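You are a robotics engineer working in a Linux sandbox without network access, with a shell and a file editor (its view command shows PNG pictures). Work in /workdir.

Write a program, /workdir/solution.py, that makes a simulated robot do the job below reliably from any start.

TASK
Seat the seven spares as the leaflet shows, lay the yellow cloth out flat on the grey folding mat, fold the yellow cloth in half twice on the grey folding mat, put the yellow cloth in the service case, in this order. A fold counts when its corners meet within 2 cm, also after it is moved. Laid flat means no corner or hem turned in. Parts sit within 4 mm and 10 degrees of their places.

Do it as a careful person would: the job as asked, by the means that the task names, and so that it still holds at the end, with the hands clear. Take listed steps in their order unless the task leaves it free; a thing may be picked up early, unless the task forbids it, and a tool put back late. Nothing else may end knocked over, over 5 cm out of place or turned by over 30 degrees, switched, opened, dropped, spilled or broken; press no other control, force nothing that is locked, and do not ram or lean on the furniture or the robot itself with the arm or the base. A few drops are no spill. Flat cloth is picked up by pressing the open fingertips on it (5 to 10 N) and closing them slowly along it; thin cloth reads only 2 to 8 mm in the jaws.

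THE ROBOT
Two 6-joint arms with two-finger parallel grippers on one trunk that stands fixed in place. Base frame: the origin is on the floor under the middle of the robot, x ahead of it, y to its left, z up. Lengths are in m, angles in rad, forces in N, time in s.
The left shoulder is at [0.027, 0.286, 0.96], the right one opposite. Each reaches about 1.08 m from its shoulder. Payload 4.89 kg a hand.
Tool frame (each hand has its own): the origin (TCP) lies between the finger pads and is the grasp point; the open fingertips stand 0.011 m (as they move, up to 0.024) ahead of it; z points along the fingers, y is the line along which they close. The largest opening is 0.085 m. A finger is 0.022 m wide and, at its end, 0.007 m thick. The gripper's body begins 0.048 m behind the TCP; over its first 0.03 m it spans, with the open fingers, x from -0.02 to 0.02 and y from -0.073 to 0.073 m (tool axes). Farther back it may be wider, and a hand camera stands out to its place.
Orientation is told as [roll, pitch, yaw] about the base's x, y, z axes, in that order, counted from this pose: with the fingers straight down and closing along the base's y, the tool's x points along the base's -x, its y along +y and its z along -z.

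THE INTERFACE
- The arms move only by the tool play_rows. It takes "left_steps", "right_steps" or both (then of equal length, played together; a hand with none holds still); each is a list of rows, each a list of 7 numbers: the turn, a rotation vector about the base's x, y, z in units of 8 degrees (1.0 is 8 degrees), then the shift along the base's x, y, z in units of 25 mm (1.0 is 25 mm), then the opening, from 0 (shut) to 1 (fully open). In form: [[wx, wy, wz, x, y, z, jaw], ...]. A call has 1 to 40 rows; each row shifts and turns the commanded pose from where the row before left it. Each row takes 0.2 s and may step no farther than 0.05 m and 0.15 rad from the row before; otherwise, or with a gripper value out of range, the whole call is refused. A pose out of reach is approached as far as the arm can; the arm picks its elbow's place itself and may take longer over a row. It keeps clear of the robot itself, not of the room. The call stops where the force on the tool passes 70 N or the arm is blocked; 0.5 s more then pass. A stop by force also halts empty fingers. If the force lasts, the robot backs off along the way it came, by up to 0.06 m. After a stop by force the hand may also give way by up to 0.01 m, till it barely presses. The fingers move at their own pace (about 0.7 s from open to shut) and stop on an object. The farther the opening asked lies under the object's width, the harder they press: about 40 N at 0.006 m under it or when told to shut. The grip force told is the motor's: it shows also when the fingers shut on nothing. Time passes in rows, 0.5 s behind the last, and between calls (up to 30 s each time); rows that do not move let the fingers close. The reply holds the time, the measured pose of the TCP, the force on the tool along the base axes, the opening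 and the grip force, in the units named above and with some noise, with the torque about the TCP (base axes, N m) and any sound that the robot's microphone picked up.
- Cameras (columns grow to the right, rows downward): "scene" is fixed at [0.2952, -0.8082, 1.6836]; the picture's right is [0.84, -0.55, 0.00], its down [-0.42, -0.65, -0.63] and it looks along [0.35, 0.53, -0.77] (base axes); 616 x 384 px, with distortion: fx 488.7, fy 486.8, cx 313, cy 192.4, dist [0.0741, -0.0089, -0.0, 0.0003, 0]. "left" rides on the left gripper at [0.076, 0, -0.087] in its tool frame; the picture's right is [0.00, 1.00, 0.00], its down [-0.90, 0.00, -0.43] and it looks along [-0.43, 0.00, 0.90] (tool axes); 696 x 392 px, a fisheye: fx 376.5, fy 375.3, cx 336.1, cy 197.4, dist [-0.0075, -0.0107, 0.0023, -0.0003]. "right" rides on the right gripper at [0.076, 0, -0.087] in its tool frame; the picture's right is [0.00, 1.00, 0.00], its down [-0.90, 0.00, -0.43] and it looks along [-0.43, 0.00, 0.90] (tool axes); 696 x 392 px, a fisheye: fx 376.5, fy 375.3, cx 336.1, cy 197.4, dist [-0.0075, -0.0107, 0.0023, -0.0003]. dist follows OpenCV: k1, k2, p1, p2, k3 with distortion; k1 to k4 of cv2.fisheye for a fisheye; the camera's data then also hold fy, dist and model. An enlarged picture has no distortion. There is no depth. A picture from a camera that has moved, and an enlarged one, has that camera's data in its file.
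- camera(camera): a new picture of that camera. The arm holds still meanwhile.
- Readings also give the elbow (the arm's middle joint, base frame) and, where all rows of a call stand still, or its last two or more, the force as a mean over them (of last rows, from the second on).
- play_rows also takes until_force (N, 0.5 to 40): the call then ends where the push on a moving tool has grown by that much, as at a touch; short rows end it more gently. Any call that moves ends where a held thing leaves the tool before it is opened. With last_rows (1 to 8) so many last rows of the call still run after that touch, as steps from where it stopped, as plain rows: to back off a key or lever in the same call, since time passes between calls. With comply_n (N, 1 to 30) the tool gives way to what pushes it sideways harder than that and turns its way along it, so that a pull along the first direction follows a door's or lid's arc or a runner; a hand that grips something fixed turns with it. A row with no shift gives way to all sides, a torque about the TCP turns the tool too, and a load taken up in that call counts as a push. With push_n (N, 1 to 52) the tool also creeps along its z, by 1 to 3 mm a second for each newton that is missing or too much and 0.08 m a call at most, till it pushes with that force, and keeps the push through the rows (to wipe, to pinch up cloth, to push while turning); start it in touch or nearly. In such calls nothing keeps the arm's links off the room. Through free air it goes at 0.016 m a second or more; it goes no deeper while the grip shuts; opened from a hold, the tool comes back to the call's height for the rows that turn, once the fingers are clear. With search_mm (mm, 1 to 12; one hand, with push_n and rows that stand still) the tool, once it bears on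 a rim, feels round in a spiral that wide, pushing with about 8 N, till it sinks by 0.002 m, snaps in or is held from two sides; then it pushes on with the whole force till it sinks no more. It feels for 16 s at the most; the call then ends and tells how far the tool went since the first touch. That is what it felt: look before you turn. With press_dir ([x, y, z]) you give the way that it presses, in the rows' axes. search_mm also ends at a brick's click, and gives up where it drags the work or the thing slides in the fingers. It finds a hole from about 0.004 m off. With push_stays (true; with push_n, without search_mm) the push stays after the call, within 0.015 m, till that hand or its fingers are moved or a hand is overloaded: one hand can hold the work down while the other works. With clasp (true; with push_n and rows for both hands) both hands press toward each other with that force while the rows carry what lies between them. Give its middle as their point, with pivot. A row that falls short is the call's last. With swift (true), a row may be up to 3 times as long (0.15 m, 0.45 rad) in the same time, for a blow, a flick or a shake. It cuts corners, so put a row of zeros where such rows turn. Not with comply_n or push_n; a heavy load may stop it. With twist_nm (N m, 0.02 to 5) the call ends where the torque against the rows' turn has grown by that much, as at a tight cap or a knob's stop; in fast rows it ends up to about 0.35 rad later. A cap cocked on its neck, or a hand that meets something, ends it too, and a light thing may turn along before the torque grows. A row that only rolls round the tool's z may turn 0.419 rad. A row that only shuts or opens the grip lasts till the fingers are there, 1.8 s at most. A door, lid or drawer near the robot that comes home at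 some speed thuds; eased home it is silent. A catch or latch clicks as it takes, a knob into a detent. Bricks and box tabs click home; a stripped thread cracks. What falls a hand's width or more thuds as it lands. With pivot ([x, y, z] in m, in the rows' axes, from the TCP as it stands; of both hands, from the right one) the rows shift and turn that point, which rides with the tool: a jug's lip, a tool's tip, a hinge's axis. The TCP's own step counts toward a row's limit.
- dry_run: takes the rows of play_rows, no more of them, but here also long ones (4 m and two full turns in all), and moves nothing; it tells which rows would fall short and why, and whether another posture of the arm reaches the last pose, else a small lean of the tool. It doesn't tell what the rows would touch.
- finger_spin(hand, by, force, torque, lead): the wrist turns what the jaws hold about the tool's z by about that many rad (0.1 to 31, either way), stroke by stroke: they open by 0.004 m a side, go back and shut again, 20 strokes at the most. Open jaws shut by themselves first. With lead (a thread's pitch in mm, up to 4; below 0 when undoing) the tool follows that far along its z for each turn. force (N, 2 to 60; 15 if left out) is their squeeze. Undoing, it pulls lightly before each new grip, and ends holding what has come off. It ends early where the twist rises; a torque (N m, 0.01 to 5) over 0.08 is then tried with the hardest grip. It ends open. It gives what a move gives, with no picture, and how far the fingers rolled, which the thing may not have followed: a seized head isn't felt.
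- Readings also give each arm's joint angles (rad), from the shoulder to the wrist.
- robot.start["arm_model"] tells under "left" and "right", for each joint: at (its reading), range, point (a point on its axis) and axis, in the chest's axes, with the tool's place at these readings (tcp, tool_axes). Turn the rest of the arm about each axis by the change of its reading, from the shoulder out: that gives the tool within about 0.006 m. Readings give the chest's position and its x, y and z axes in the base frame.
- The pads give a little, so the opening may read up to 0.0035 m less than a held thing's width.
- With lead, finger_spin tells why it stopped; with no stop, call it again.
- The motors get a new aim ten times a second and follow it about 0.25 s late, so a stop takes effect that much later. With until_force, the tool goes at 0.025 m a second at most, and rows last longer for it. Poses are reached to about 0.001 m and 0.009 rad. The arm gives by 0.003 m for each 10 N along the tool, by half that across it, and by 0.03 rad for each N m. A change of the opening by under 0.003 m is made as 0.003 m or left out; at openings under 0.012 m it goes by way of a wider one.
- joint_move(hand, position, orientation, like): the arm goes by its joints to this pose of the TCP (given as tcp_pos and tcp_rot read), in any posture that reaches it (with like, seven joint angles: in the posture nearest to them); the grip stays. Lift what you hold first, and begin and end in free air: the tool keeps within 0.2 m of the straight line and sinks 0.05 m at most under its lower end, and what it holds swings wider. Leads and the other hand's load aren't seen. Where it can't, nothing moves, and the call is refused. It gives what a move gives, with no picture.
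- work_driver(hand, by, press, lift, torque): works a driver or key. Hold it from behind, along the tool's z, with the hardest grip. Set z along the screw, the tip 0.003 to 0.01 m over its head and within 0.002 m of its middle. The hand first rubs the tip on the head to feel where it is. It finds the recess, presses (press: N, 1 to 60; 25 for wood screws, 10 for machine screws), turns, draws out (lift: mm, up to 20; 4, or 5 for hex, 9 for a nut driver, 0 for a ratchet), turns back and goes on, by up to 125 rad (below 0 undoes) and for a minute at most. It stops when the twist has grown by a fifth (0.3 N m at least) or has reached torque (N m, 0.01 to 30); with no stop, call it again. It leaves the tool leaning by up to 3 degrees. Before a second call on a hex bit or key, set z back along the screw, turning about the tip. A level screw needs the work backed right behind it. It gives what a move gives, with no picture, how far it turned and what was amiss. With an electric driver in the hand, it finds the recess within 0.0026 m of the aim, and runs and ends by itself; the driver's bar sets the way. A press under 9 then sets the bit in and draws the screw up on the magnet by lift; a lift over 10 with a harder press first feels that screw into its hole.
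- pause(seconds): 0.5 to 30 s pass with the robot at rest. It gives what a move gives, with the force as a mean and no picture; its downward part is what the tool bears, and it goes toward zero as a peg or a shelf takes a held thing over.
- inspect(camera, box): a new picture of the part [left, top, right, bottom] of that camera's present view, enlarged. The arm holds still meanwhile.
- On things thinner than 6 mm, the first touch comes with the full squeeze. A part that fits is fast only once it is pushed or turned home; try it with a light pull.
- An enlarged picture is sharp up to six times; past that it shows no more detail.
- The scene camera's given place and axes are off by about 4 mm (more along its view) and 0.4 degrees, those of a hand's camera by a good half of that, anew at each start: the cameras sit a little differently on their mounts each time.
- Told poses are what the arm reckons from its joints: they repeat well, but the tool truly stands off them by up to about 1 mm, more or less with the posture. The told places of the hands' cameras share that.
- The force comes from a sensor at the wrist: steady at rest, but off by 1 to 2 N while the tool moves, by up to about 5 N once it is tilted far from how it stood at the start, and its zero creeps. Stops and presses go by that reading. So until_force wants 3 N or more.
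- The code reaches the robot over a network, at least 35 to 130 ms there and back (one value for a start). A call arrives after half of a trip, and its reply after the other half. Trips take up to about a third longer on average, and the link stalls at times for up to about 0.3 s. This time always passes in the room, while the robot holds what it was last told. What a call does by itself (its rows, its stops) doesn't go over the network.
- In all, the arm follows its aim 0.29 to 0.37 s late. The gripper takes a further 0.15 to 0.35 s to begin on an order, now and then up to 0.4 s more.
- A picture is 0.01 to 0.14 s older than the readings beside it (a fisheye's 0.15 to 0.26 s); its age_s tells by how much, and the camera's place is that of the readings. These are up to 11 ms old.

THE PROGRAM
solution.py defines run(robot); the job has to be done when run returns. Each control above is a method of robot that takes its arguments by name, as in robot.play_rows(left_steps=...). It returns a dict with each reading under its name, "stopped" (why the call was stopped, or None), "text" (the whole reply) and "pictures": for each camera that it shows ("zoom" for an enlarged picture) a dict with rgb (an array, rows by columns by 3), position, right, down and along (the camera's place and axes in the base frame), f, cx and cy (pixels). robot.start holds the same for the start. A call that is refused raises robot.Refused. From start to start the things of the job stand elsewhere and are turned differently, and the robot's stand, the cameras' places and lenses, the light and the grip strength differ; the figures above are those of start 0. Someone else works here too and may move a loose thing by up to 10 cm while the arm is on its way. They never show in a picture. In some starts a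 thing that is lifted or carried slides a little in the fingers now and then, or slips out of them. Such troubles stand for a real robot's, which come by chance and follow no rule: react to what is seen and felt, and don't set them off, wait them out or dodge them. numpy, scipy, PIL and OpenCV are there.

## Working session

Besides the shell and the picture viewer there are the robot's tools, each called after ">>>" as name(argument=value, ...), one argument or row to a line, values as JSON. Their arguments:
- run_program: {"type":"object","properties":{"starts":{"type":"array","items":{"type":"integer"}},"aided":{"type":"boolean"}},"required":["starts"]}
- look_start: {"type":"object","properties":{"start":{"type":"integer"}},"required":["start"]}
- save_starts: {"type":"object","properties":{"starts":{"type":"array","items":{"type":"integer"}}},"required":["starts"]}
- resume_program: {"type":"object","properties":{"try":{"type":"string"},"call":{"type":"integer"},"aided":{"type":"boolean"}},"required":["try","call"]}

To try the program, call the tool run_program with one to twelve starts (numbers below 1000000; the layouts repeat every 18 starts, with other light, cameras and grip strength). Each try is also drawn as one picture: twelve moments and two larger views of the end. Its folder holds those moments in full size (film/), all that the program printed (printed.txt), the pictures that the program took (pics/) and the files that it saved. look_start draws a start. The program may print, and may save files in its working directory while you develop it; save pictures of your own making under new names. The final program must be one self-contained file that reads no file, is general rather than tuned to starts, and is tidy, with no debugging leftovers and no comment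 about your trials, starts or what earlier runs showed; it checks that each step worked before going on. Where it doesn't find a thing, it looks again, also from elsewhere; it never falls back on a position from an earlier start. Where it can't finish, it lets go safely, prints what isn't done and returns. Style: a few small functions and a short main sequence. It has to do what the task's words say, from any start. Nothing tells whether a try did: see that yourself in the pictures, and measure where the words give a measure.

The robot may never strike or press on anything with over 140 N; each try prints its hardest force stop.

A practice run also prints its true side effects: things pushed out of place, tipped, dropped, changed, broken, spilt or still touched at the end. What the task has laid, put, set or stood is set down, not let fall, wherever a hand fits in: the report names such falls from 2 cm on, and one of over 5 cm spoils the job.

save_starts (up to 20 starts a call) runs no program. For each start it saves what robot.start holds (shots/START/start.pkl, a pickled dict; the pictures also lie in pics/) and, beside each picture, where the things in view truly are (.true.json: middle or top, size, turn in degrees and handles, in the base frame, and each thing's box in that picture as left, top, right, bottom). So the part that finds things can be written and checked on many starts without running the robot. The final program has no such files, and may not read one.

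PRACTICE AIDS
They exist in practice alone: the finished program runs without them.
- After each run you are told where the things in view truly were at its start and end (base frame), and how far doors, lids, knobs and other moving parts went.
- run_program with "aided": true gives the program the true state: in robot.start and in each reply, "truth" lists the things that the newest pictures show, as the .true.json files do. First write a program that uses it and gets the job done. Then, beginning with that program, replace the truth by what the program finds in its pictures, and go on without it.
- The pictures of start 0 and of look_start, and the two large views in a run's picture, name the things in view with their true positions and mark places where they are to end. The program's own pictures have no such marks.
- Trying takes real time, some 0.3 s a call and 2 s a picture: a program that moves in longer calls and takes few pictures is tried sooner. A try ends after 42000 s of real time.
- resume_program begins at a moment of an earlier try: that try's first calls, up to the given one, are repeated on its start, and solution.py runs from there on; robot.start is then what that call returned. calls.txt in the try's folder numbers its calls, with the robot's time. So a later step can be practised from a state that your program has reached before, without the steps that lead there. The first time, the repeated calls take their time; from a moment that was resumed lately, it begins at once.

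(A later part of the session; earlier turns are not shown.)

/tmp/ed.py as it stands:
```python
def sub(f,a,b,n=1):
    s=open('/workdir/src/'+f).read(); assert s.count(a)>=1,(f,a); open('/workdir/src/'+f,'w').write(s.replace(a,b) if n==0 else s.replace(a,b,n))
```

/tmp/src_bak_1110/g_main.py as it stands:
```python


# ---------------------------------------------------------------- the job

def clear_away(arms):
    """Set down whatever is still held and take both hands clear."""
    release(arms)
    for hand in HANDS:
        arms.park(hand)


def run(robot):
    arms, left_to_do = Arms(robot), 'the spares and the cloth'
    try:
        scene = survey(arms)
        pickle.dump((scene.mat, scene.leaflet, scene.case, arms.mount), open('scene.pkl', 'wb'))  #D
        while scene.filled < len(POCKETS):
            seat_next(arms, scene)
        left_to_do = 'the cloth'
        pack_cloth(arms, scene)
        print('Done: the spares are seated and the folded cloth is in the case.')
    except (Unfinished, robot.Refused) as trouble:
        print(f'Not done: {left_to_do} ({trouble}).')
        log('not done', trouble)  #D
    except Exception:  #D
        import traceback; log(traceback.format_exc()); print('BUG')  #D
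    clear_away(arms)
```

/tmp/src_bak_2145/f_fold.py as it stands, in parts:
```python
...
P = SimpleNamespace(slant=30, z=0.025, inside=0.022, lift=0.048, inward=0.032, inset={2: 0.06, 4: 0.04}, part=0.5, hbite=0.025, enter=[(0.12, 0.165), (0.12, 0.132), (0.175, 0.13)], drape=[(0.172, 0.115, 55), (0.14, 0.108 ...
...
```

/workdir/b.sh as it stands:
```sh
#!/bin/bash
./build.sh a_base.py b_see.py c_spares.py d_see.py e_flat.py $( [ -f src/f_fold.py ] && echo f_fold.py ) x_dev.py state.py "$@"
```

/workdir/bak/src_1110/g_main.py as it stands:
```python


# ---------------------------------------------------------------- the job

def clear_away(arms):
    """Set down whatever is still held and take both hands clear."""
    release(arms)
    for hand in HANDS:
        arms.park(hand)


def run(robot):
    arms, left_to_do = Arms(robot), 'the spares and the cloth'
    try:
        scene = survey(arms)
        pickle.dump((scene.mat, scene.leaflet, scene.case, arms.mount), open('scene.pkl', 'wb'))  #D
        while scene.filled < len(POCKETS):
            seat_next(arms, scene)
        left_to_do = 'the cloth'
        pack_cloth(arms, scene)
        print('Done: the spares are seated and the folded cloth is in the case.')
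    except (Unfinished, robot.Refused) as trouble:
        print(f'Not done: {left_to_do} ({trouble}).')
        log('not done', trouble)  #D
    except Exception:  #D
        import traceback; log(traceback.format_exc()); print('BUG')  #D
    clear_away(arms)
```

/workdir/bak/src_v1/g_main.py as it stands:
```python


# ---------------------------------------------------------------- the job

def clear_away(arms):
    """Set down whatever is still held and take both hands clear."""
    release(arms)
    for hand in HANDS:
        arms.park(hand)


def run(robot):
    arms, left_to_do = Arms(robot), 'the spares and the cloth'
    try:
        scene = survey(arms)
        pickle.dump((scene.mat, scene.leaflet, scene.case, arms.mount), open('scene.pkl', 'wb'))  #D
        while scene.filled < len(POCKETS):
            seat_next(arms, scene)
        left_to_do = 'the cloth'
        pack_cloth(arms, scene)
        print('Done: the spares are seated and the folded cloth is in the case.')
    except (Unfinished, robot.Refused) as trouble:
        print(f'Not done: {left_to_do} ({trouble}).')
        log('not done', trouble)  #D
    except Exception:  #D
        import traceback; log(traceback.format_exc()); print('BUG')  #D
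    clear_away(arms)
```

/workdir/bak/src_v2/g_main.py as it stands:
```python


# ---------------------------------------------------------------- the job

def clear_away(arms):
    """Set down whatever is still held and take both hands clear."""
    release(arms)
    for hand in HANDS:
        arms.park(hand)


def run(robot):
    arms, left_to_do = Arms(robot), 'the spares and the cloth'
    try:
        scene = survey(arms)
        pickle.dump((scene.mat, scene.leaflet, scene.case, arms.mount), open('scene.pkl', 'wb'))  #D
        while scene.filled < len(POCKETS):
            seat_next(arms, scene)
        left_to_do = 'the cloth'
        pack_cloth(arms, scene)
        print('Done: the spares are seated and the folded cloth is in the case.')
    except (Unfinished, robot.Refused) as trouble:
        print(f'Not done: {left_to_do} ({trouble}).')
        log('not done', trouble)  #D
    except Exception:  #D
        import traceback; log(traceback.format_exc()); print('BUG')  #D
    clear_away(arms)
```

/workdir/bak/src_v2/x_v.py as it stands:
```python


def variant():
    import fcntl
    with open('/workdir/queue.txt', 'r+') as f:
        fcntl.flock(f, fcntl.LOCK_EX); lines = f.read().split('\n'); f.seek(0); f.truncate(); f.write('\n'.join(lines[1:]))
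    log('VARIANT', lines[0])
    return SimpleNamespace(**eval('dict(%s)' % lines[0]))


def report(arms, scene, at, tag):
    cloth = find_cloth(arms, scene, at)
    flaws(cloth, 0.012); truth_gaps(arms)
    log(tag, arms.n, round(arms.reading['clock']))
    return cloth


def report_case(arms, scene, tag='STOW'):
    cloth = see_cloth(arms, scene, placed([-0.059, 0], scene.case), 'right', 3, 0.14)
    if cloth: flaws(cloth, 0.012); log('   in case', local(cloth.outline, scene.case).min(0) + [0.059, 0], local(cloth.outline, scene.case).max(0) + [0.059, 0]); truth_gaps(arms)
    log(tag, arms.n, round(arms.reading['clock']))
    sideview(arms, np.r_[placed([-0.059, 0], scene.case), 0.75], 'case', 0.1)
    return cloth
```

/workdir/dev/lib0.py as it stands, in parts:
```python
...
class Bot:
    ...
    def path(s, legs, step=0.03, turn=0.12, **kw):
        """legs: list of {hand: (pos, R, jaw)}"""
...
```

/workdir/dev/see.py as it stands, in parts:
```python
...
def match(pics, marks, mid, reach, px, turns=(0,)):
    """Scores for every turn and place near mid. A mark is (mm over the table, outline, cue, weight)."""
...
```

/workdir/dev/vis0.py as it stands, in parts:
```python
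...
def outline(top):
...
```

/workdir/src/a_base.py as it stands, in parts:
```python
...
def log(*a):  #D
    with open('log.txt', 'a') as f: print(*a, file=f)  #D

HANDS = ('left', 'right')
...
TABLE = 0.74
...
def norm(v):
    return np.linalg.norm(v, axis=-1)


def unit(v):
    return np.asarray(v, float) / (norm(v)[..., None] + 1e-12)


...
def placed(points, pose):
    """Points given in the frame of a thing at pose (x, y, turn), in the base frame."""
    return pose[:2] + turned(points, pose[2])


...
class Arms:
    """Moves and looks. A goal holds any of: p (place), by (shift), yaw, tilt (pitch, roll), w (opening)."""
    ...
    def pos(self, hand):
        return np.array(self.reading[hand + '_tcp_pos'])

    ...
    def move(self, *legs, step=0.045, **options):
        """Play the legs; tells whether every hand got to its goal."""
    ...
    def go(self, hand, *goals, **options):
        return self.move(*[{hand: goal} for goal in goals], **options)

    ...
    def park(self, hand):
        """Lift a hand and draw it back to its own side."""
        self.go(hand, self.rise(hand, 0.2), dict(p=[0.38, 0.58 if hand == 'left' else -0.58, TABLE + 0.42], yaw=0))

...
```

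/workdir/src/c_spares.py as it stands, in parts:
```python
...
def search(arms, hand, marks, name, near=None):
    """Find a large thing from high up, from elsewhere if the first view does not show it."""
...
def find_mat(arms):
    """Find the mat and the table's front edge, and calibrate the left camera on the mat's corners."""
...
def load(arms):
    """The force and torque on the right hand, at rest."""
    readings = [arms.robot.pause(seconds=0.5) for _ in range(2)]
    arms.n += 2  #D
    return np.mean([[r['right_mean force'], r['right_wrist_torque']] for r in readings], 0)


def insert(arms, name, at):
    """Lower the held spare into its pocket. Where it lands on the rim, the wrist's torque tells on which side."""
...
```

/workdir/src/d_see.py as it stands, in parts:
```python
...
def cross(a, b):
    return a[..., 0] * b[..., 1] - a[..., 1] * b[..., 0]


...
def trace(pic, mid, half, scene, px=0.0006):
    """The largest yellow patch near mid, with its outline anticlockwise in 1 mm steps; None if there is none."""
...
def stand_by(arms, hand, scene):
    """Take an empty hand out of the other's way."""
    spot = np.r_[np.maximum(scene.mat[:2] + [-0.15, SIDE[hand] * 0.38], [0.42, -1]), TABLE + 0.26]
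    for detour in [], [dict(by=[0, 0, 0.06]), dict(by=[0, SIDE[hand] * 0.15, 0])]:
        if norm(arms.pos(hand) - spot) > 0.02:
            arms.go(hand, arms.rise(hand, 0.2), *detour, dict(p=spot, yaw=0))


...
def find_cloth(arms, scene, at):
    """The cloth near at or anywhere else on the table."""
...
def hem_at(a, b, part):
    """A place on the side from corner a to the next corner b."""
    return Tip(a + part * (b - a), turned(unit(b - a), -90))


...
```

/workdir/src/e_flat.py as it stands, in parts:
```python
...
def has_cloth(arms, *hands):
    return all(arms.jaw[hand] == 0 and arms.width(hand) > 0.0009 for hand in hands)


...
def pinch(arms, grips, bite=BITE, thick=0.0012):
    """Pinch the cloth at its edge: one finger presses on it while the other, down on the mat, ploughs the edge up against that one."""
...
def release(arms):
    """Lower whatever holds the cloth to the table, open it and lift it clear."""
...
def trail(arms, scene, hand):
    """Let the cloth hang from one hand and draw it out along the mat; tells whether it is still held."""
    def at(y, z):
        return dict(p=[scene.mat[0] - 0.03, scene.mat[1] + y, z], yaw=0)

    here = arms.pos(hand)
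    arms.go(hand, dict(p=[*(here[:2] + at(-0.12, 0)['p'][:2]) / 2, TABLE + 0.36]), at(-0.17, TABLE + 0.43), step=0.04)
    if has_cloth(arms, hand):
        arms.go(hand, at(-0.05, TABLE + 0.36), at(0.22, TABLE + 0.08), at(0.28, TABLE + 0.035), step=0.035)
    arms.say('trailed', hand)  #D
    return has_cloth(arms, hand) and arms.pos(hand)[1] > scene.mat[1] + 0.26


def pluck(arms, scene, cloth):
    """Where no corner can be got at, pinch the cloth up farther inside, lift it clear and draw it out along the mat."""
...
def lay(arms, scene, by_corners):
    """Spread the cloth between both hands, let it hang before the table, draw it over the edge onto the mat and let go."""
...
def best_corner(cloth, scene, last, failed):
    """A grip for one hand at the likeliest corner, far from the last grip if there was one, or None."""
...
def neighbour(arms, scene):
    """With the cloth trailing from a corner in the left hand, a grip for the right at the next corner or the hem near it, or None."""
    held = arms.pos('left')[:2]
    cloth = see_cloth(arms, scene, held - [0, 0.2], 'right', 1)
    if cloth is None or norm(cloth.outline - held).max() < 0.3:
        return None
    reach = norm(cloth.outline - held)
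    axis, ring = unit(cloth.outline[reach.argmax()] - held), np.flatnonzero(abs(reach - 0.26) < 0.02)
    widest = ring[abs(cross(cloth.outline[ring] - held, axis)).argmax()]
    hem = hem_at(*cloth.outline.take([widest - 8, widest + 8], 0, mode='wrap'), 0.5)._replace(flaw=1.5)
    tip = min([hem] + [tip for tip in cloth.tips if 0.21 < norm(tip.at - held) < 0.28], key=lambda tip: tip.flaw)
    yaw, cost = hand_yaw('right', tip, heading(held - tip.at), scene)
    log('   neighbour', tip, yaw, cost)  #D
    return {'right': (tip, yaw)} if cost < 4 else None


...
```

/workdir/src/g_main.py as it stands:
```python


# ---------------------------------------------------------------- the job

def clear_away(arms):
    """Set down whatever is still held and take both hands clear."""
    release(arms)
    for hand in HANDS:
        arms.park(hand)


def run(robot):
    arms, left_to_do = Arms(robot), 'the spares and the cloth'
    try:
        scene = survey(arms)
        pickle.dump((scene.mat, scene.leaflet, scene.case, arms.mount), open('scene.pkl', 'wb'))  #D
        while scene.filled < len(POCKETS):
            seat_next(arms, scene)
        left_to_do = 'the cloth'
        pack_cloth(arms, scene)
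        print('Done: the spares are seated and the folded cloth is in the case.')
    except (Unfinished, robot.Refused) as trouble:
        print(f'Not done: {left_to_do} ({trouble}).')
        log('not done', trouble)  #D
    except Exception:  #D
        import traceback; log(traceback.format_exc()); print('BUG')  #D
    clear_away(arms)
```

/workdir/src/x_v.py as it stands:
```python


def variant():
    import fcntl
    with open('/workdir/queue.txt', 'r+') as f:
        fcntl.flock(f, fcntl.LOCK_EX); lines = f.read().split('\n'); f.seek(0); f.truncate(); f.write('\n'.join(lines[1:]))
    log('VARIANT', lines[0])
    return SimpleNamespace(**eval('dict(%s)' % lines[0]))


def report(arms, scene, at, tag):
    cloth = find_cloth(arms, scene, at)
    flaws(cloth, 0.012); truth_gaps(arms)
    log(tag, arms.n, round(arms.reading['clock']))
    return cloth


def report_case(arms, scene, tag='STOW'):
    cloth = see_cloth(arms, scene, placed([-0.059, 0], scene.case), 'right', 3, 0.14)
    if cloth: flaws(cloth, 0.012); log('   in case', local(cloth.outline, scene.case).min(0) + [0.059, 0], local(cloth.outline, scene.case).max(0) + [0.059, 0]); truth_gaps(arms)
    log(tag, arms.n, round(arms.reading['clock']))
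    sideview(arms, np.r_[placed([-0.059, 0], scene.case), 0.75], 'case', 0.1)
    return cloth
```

```bash
cd /workdir; ./final.sh >/dev/null; cat > dev/nb.py <<'EOF'
import sys,glob,re,pickle,numpy as np
sys.path.insert(0,'/workdir/bak'); from solution_v2 import *
R=[]
for f in sorted(glob.glob('runs/*/log.txt')):
    if not int(sys.argv[1])<=int(f[5:8])<=int(sys.argv[2]): continue
    L=open(f).read().split('\n')
    try: mat,leaflet,case,_=pickle.load(open(f[:-7]+'scene.pkl','rb'))
    except Exception: continue
    scene=SimpleNamespace(mat=mat,leaflet=leaflet,case=case,brink=mat[0]-0.218,loose=[],filled=7)
    for i,l in enumerate(L):
        m=re.search(r' trailed +left +p=\[(.*?)\] a=\[(.*?)\] w=(\S+)',l)
        if not m or float(m[3])<0.0009: continue
        p=np.array(m[1].split(),float)
        c=next((re.match(r'   cloth (\d+) (\w+) ',x) for x in L[i+1:] if x.startswith('   cloth')),None)
        if not c or c[2]!='right': continue
        try: pic,tr,mid=pickle.load(open(f[:-7]+'sv_%03d_right.pkl'%int(c[1]),'rb'))
        except Exception: continue
        if not tr: continue
        pic['rgb']=pic['rgb'].astype(np.float32)
        cl=trace(pic,mid,0.28,scene,0.001)
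        C=np.array(tr['own_corners'])[:,:2]; C=np.roll(C,-norm(C-p[:2]).argmin(),0)
        R.append((f[5:-8],c[1],p[:2],C,cl.outline,[tuple(t) for t in cl.tips]))
pickle.dump(R,open('/tmp/NB.pkl','wb'))
for name,n,p,C,o,tips in R:
    reach=norm(o-p); axis=unit(o[reach.argmax()]-p)
    print('%-13s %4s held %3d reach %3d |'%(name,n,norm(C[0]-p)*1000,reach.max()*1000),'  '.join('%d/%+d f%.1f %s'%(norm(t[0]-p)*1000,cross(axis,t[0]-p)*1000,t[2],('0N*N'[norm(C-t[0]).argmin()] if norm(C-t[0]).min()<0.025 else '-')) for t in tips if norm(t[0]-p)>0.17))
EOF
time python3 dev/nb.py 147 152 | sort -k6,6n
```

```text
152_start125   123 held   0 reach 194 | 190/+49 f3.5 -  188/+173 f3.7 -  182/+175 f6.8 N  193/-3 f0.6 N
152_start125   150 held   4 reach 218 | 188/-40 f3.8 -  218/+0 f1.1 *  193/+67 f6.0 -  182/+150 f5.5 N
147_start179   714 held  50 reach 234 | 234/+0 f2.6 N  227/+28 f5.7 *  207/+59 f1.0 -  184/-71 f1.1 -
147_start179   671 held   5 reach 235 | 225/-22 f8.1 N  235/-1 f6.5 -  229/+132 f1.6 *  205/+138 f1.3 -
151_start17    315 held   1 reach 239 | 237/-6 f1.4 -  229/+91 f0.9 -
147_start179   286 held   2 reach 242 | 214/-71 f1.9 -  241/-45 f4.7 *  242/+0 f9.0 N  239/+23 f3.0 N
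151_start197   131 held  74 reach 242 | 184/-35 f0.6 -  242/-1 f1.0 *  236/+55 f1.9 N  188/+61 f1.9 -
147_start179   775 held  75 reach 245 | 196/-17 f8.4 -  227/-13 f3.3 N  244/-7 f3.0 N  233/+58 f9.0 -  226/+76 f7.3 -  180/+103 f6.0 -
151_start53    283 held  27 reach 246 | 244/-129 f2.0 N  246/+0 f1.8 *
147_start163   335 held  29 reach 250 | 250/-1 f2.2 -  245/+96 f1.6 *  198/+94 f1.5 N
147_start179   306 held   1 reach 250 | 250/-2 f1.1 -  246/+75 f0.8 N
147_start176   519 held   0 reach 256 | 252/-164 f0.7 -  254/+2 f1.3 *
152_start53    109 held  78 reach 256 | 222/-35 f3.5 -  256/+0 f0.5 *  236/+44 f9.0 N  231/+95 f0.3 -
151_start125   253 held 102 reach 257 | 257/+0 f0.9 -  254/+23 f6.5 N  252/+129 f0.6 -
147_start163   356 held   8 reach 258 | 230/-31 f0.5 N  257/-1 f2.8 *  247/+82 f0.8 -
147_start176   560 held   4 reach 258 | 257/-37 f7.4 *  258/+0 f3.8 -  234/+106 f0.4 -  242/-139 f4.9 -
147_start179   691 held   0 reach 258 | 253/-34 f1.1 -  257/+7 f5.2 -  247/+30 f6.2 *  223/+70 f3.8 N  210/+79 f3.6 N
151_start53    340 held  70 reach 259 | 189/-108 f3.0 -  213/-107 f0.6 N  213/-65 f2.1 -  213/-52 f0.7 -  256/-20 f1.1 *  257/+9 f1.4 -
147_start163   271 held   1 reach 261 | 261/+0 f0.5 -  239/+90 f0.6 N
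151_start53    222 held 100 reach 263 | 251/-116 f1.1 -  262/+1 f0.5 N
152_start215    92 held   1 reach 263 | 227/-90 f2.9 *  263/+0 f0.8 -
147_start176   281 held  58 reach 264 | 233/-79 f1.4 -  263/+0 f1.9 *  250/+32 f0.8 N
147_start168   264 held  89 reach 267 | 246/-88 f0.5 -  267/+0 f0.6 *
147_start170   364 held  42 reach 268 | 170/-132 f0.5 N  222/-99 f0.7 -  268/+0 f0.8 -
151_start107   111 held   9 reach 268 | 196/-137 f3.2 -  234/-121 f1.2 -  227/-79 f9.0 -  268/+0 f0.8 -  211/+21 f4.2 -
151_start179   265 held  57 reach 268 | 268/+0 f0.5 *  208/-94 f0.6 -
151_start197   151 held  15 reach 268 | 258/-146 f0.4 *  268/+4 f3.3 -
151_start53    303 held  16 reach 269 | 256/-130 f3.7 -  259/-90 f9.0 *  268/+1 f0.8 -  234/-211 f0.6 N
152_start71    142 held   3 reach 269 | 269/+0 f0.7 *  235/+26 f7.7 -  212/+91 f0.5 N  184/-35 f8.0 -  229/-52 f1.1 -
151_start107   131 held  60 reach 270 | 270/+0 f3.7 *  232/+72 f3.9 N  220/+121 f0.7 -
151_start179   326 held   3 reach 271 | 253/-40 f4.1 -  271/+0 f2.9 *  258/+56 f6.0 -  248/+126 f1.2 N
152_start215    69 held   2 reach 271 | 246/-108 f1.4 -  269/+9 f1.9 *
152_start71    122 held  21 reach 271 | 211/-83 f2.5 N  250/-12 f9.0 *  270/-2 f2.1 *  224/+98 f2.4 -
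151_start17    295 held  75 reach 272 | 246/-95 f2.9 -  272/+1 f0.8 N
147_start163   291 held  27 reach 273 | 232/-107 f0.6 N  233/-70 f9.0 -  266/-21 f6.4 *  273/+0 f1.1 *  234/+23 f7.0 -
147_start173   265 held  89 reach 273 | 273/-1 f0.4 -  270/+100 f0.4 *
147_start179   648 held  71 reach 273 | 238/-116 f0.6 -  272/+2 f1.5 *
151_start179   285 held   0 reach 273 | 228/-45 f4.0 N  244/-35 f4.5 N  273/+0 f1.0 -  249/+81 f0.8 -
151_start125   274 held  13 reach 274 | 246/-124 f1.2 -  274/+3 f1.6 *
151_start161    69 held   3 reach 274 | 238/-127 f0.6 -  273/+0 f0.4 *  238/+14 f2.6 -
147_start165   308 held   0 reach 275 | 249/-116 f0.9 N  275/+0 f0.6 *
147_start170   330 held  46 reach 275 | 272/-28 f7.0 -  268/+11 f3.5 *  246/+41 f0.7 -  202/+44 f9.0 -
147_start173   285 held  35 reach 276 | 249/-88 f1.4 -  276/+0 f0.3 *  218/+42 f6.9 N
151_start35    111 held  30 reach 276 | 267/-74 f7.2 -  275/+10 f0.5 *  188/+141 f4.0 N  173/+141 f3.1 N  251/-85 f6.8 -
147_start163   376 held 103 reach 277 | 228/-98 f0.6 N  227/-42 f1.7 -  243/-35 f1.2 -  277/+0 f0.7 *  222/+46 f3.4 -
147_start179   734 held  12 reach 277 | 251/-157 f0.9 N  267/-58 f9.0 -  277/+0 f2.8 -  267/+17 f3.0 -  221/+17 f9.0 -
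151_start197   110 held  33 reach 277 | 221/-94 f0.4 N  270/-12 f2.2 *  262/+34 f9.0 -  263/+61 f1.8 -
151_start35     90 held   8 reach 277 | 223/-94 f0.8 -  277/+0 f6.1 -  272/+20 f5.2 -  207/+67 f2.6 N
147_start176   496 held   2 reach 280 | 249/-117 f0.7 N  248/-84 f4.8 -  265/+38 f1.5 *  217/+46 f2.5 N
151_start35     70 held   1 reach 280 | 178/-83 f2.4 -  280/+0 f1.1 *  238/+83 f0.7 -
147_start179   265 held   2 reach 282 | 250/-105 f0.5 -  282/+1 f1.7 *
151_start89     70 held   2 reach 282 | 202/-73 f3.0 -  282/+0 f1.1 *  246/+86 f1.0 N
152_start161    69 held   3 reach 282 | 261/-71 f2.3 -  282/+0 f1.9 *  242/+37 f1.8 N
152_start143    69 held   2 reach 284 | 196/-71 f2.4 -  284/+0 f0.6 *  237/+82 f1.3 -
147_start162   267 held   1 reach 285 | 284/-1 f1.4 -  276/+22 f3.7 *  235/+57 f4.5 N
151_start53    262 held  54 reach 285 | 285/+0 f3.9 *  249/+101 f1.6 -  176/-71 f1.7 -
152_start71     69 held   2 reach 285 | 284/-1 f1.7 *  245/+87 f0.4 -
147_start163   312 held  12 reach 286 | 286/+0 f1.8 -  275/+32 f4.1 *  178/+110 f2.7 N
151_start53    242 held   0 reach 286 | 225/-51 f4.1 -  260/-30 f6.9 N  284/+4 f3.2 *  272/+41 f1.4 -  236/+77 f3.5 N  226/+87 f3.3 N
152_start215   113 held  28 reach 287 | 203/-93 f2.0 -  286/-4 f1.9 *  269/+70 f3.2 -  254/+102 f0.8 -
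147_start176   260 held 103 reach 289 | 261/-109 f0.6 -  289/+0 f4.9 *  280/+26 f1.6 *
147_start179   326 held  11 reach 289 | 241/-52 f7.0 -  285/+9 f1.8 *  233/+115 f1.0 N
152_start53     69 held   1 reach 289 | 253/-55 f2.4 -  289/+0 f1.0 *  278/+16 f1.2 *  270/+23 f0.3 -  244/+99 f9.0 N  244/+133 f0.5 N
147_start179   754 held   2 reach 290 | 248/-92 f0.5 N  290/-1 f1.4 *  280/+45 f0.9 -  230/+84 f0.5 -
152_start17     70 held   2 reach 290 | 290/+0 f0.5 *  245/+70 f2.2 -  183/-78 f4.3 -
151_start125    69 held  95 reach 291 | 202/-70 f2.9 -  291/+0 f0.4 *  254/+64 f3.3 -
152_start215   133 held   1 reach 291 | 194/-42 f9.0 -  253/-42 f5.5 -  291/+0 f0.8 *  231/+77 f1.4 N
152_start53     89 held  44 reach 291 | 243/-65 f1.0 N  277/-39 f3.3 -  291/+0 f2.9 *  279/+45 f1.7 -  198/+54 f1.9 N  196/+79 f0.7 -
151_start197    69 held  95 reach 292 | 292/+0 f0.4 *  253/+79 f1.9 -  242/+85 f4.4 -
151_start197    89 held   0 reach 292 | 248/-109 f0.4 N  272/-44 f4.9 -  292/+0 f1.5 *  270/+39 f0.4 -  213/+41 f7.1 -
147_start170   384 held  36 reach 293 | 292/+0 f1.7 *  258/+36 f6.4 -  230/+140 f0.5 N  208/-83 f4.5 -
151_start107    70 held   1 reach 293 | 293/+0 f0.9 *  255/+63 f9.0 -  236/+82 f0.9 -  207/-73 f4.9 -
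151_start179   306 held  41 reach 293 | 293/+0 f2.9 *  273/-47 f1.7 -
151_start71     69 held   2 reach 293 | 293/+0 f0.5 *  249/+64 f6.6 -  228/+91 f1.2 N  202/-75 f4.2 -
147_start176   539 held  22 reach 294 | 245/-68 f4.7 -  294/+0 f0.9 *
147_start179   795 held  14 reach 294 | 255/-54 f0.9 N  292/-4 f0.9 *  290/+56 f2.9 -
152_start125    69 held  91 reach 294 | 294/+0 f0.3 *  251/+71 f2.5 -  215/+74 f5.9 -  196/-69 f2.9 -
152_start89     69 held  75 reach 295 | 295/+0 f0.4 N  254/+69 f6.6 -  234/+85 f1.2 -  200/-72 f3.8 -
151_start107    90 held  16 reach 296 | 242/-116 f0.7 -  296/+0 f1.0 *  225/+9 f8.5 N  187/+2 f3.1 -
151_start143    69 held   4 reach 297 | 297/+0 f0.3 *  245/+104 f0.6 N  243/-46 f3.0 -
151_start179    69 held   2 reach 297 | 297/+0 f1.5 *  257/+64 f3.6 -  221/+65 f5.5 -
151_start179   346 held   6 reach 297 | 297/+0 f0.6 *  272/+25 f7.6 -  230/+88 f1.1 -  238/-75 f0.6 -
151_start215    70 held   2 reach 299 | 299/-1 f0.8 *  202/+101 f9.0 -  193/+96 f8.9 -
152_start179    69 held   8 reach 300 | 300/+0 f0.4 *  263/+65 f2.6 N  239/-45 f2.6 -
147_start164   264 held   0 reach 301 | 245/-138 f0.6 -  301/+0 f0.5 *  244/+65 f0.5 -
147_start175   351 held   1 reach 301 | 235/-76 f3.3 -  265/-64 f1.1 -  301/+0 f2.1 -  281/+58 f1.9 -  240/+164 f0.5 N  190/+135 f3.6 -
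151_start107   152 held  37 reach 301 | 181/-106 f3.5 -  301/+0 f0.4 *  252/+70 f3.6 -
152_start143   176 held   1 reach 301 | 240/-78 f0.4 N  267/-62 f0.9 -  301/+0 f0.7 *  246/+137 f0.8 -
151_start53     69 held   0 reach 302 | 302/+0 f0.4 *  260/+62 f8.3 -  238/+111 f9.0 -  241/+147 f0.4 N
147_start170   297 held  42 reach 303 | 182/-85 f1.2 N  252/-59 f3.8 -  263/-41 f1.6 -  272/-36 f2.5 -  303/+0 f0.6 *  231/+56 f3.8 -
147_start174   293 held   1 reach 303 | 302/+0 f0.4 *  242/+40 f7.6 N  243/+91 f0.7 -  238/-137 f0.8 -
151_start125   294 held   1 reach 303 | 303/-1 f3.5 *  299/+15 f6.1 *  281/+35 f4.7 -  246/+61 f7.0 -  240/+99 f3.7 N  253/-94 f0.7 -
147_start170   536 held  14 reach 304 | 254/-159 f1.7 N  244/-109 f7.3 -  301/+14 f3.2 *
151_start89     90 held  16 reach 304 | 244/-124 f1.0 N  236/-88 f1.7 -  240/-79 f3.0 -  304/+0 f1.0 *  289/+18 f2.5 *  267/+15 f6.3 -  202/+24 f6.5 N
152_start26     69 held  41 reach 304 | 243/-63 f3.4 -  304/+0 f0.5 *  237/+72 f3.7 -
152_start32    103 held  44 reach 304 | 304/+0 f0.4 *  290/+35 f1.8 -
151_start17     69 held   5 reach 307 | 307/+0 f0.4 *  248/+115 f1.6 N
152_start20     69 held   1 reach 307 | 235/-73 f3.4 -  265/-57 f4.0 -  307/+0 f0.5 *  278/+37 f5.0 -  239/+77 f6.2 -  243/+134 f0.4 N
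152_start143    89 held  15 reach 308 | 200/-103 f0.7 N  308/-3 f1.5 *  301/+25 f1.7 -
152_start71     89 held  14 reach 310 | 193/-94 f9.0 -  219/-90 f4.2 N  309/-4 f2.1 *  309/+11 f1.7 *  202/+38 f8.7 N
152_start215   156 held  47 reach 311 | 311/+0 f3.6 *  239/+144 f0.4 N  199/+137 f1.7 -
152_start71    162 held   2 reach 311 | 279/-95 f1.2 -  310/+2 f4.0 *  196/-110 f0.8 N
147_start176   302 held   2 reach 312 | 244/-112 f0.7 -  312/+0 f0.6 *  253/+107 f8.9 -  250/+120 f1.5 -
151_start161    89 held   6 reach 313 | 312/-8 f1.3 *  300/+74 f0.6 -  233/-75 f1.2 N
152_start161   139 held  36 reach 313 | 313/+0 f0.9 *  235/+61 f4.1 -
147_start162   287 held  15 reach 314 | 294/-40 f2.4 -  314/+0 f0.8 *  215/+92 f9.0 -  197/+105 f4.1 -
147_start163   396 held   2 reach 316 | 220/-137 f3.0 N  316/+0 f0.5 *  293/+61 f4.8 -  241/+81 f9.0 -
147_start170   405 held   5 reach 322 | 249/-94 f1.2 -  322/+0 f1.2 *  267/+104 f1.7 -
147_start172   264 held   4 reach 324 | 324/+0 f0.6 *  251/+91 f3.9 -  246/+103 f9.0 -  233/+167 f0.5 N  171/+124 f1.8 -  267/-56 f2.3 -
147_start173   305 held   2 reach 324 | 241/-103 f0.4 N  281/-38 f1.6 -  322/+8 f2.7 *  300/+20 f1.2 -  249/+108 f1.3 -
151_start35    131 held   4 reach 324 | 221/-116 f0.9 N  324/+0 f0.5 *  253/+114 f2.9 -
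152_start17     90 held   7 reach 324 | 324/+0 f0.6 *  248/+54 f7.6 -  252/-148 f0.5 N
152_start89    176 held   1 reach 324 | 324/+0 f3.7 *  318/+18 f4.3 *  238/+125 f1.1 N  264/-93 f1.1 -
147_start168   285 held   6 reach 327 | 224/-67 f6.8 -  327/+0 f0.5 *  281/+93 f1.5 -
152_start161    89 held  17 reach 327 | 327/+0 f1.4 *  217/+29 f4.8 N
151_start71     89 held   1 reach 329 | 320/-39 f2.2 -  328/+5 f0.9 *  252/+76 f2.5 N  224/+76 f6.6 N
151_start107   182 held   1 reach 331 | 266/-86 f3.0 -  331/+0 f0.8 *  268/+95 f9.0 -  261/+120 f0.7 -
151_start197   171 held   1 reach 334 | 334/+0 f0.6 *  244/+89 f2.2 -  250/-110 f2.9 -
152_start17    122 held   2 reach 335 | 286/-56 f3.4 -  335/+0 f1.2 *  307/+35 f6.8 -  284/+65 f9.0 -  270/+74 f9.0 -
147_start165   328 held   2 reach 336 | 336/+0 f1.2 *  279/+87 f2.4 -  245/-38 f1.6 N  297/-34 f1.3 -
151_start125    89 held   2 reach 337 | 250/-86 f1.7 -  296/-67 f4.2 -  337/+0 f0.6 *  249/+74 f2.3 -
152_start26    117 held   7 reach 337 | 225/-75 f6.6 -  252/-66 f1.8 N  288/-34 f5.6 -  337/+0 f1.7 *  294/+77 f2.1 -
152_start53    129 held   2 reach 337 | 298/-47 f2.8 -  333/-12 f4.2 *  337/+5 f2.3 *  251/+82 f1.5 N  181/+74 f4.8 -
151_start143    89 held   4 reach 338 | 267/-80 f2.4 -  331/-22 f3.8 *  337/+1 f1.2 -  212/-128 f0.5 N
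152_start125    89 held   0 reach 341 | 251/-108 f0.6 N  260/-52 f5.7 -  341/+0 f0.6 *  289/+64 f3.0 -
147_start176   637 held   0 reach 346 | 346/+0 f1.8 *  223/+101 f0.8 -
152_start179   102 held   0 reach 346 | 346/+0 f0.4 *  222/+140 f4.2 -  257/-80 f3.3 -
152_start215   292 held   0 reach 347 | 347/+0 f0.5 *  258/+88 f0.7 -  173/-123 f4.5 -
151_start179    89 held  14 reach 348 | 211/-124 f0.4 N  343/-6 f2.2 *  340/+26 f2.5 -
152_start32    137 held   4 reach 348 | 225/-63 f0.5 N  348/+0 f2.7 *  282/+30 f9.0 -  264/+43 f7.5 -  241/+83 f1.9 N
152_start89     89 held   0 reach 350 | 231/-118 f0.4 N  262/-89 f2.4 -  350/+0 f2.5 *
real	0m11.190s
user	0m9.341s
sys	0m1.918s
```

```bash
cd /workdir; cat /tmp/ed.py; cat > /tmp/e1.py <<'EOF'
exec(open('/tmp/ed.py').read())
sub('e_flat.py', '''    if cloth is None or norm(cloth.outline - held).max() < 0.3:
        return None
    reach = norm(cloth.outline - held)
    axis, ring = unit(cloth.outline[reach.argmax()] - held), np.flatnonzero(abs(reach - 0.26) < 0.02)
    widest = ring[abs(cross(cloth.outline[ring] - held, axis)).argmax()]
    hem = hem_at(*cloth.outline.take([widest - 8, widest + 8], 0, mode='wrap'), 0.5)._replace(flaw=1.5)
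    tip = min([hem] + [tip for tip in cloth.tips if 0.21 < norm(tip.at - held) < 0.28], key=lambda tip: tip.flaw)
''', '''    if cloth is None or norm(cloth.outline - held).max() < 0.265:
        return None
    reach = norm(cloth.outline - held)
    aside = abs(cross(cloth.outline - held, unit(cloth.outline[reach.argmax()] - held)))
    widest = (aside * (abs(reach - min(0.255, reach.max() - 0.045)) < 0.02)).argmax()
    hem = hem_at(*cloth.outline.take([widest - 8, widest + 8], 0, mode='wrap'), 0.5)._replace(flaw=1.5)
    tip = min([hem] + [tip for tip in cloth.tips if 0.21 < reach[tip.index] < 0.275 and aside[tip.index] > 0.05], key=lambda tip: tip.flaw)
''')
sub('e_flat.py', '''        arms.go(hand, at(-0.05, TABLE + 0.36), at(0.22, TABLE + 0.08), at(0.28, TABLE + 0.035), step=0.035)
''', '''        arms.go(hand, *[at(y, TABLE + z) for y, z in P.path], step=0.035)
''')
EOF
python3 /tmp/e1.py
cat > src/m_s2.py <<'EOF'


def run(robot):
    arms = Arms(robot)
    try:
        vars(P).update(vars(variant()))
        arms.move({hand: dict(by=[0, 0, TABLE + 0.46 - arms.pos(hand)[2]]) for hand in HANDS})
        arms.park('right')
        mat, brink = find_mat(arms)
        scene = SimpleNamespace(mat=mat, brink=brink, case=mat + [-0.018, -0.293, 0], leaflet=mat + [0.27, -0.3, 0], loose=[], filled=7)
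        pickle.dump((scene.mat, scene.leaflet, scene.case, arms.mount), open('scene.pkl', 'wb'))
        at, last, failed, laid = placed([0, 0.28], mat), [], [], False
        while True:
            cloth = find_cloth(arms, scene, at); at = placed([-0.03, 0.1], mat)
            if arms.reading['clock'] > 215: break
            if laid and cloth.area > 0.55:
                pluck(arms, scene, cloth); last, failed, laid = [arms.pos('left')[:2]], [], False; continue
            laid = False
            grips = best_corner(cloth, scene, last, failed)
            if not grips: break
            stand_by(arms, HANDS['left' in grips], scene)
            if not pinch(arms, grips):
                failed += [tip.at for tip, _ in grips.values()]; release(arms); continue
            last, failed = [arms.pos(hand)[:2] for hand in grips if trail(arms, scene, hand)], []
            grips = has_cloth(arms, 'left') and neighbour(arms, scene)
            if grips and pinch(arms, grips):
                lay(arms, scene, True); last, laid = [], True
            release(arms)
    except Unfinished as e:
        print('not done:', e); log('not done', e)
    except Exception:
        import traceback; log(traceback.format_exc()); print('BUG')
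EOF
./b.sh x_v.py m_s2.py
A='v="B34",path=[(-0.14,0.39),(-0.05,0.33),(0.1,0.27),(0.22,0.18),(0.3,0.08),(0.34,0.035)]'
B='v="B40",path=[(-0.12,0.39),(0.0,0.33),(0.15,0.27),(0.27,0.18),(0.35,0.08),(0.40,0.035)]'
C='v="L36",path=[(-0.14,0.38),(-0.05,0.3),(0.1,0.12),(0.18,0.06),(0.36,0.035)]'
for i in 1 2 3 4; do echo "$A"; echo "$B"; echo "$C"; done > queue.txt
```

```text
def sub(f,a,b,n=1):
    s=open('/workdir/src/'+f).read(); assert s.count(a)>=1,(f,a); open('/workdir/src/'+f,'w').write(s.replace(a,b) if n==0 else s.replace(a,b,n))
1831 solution.py
```

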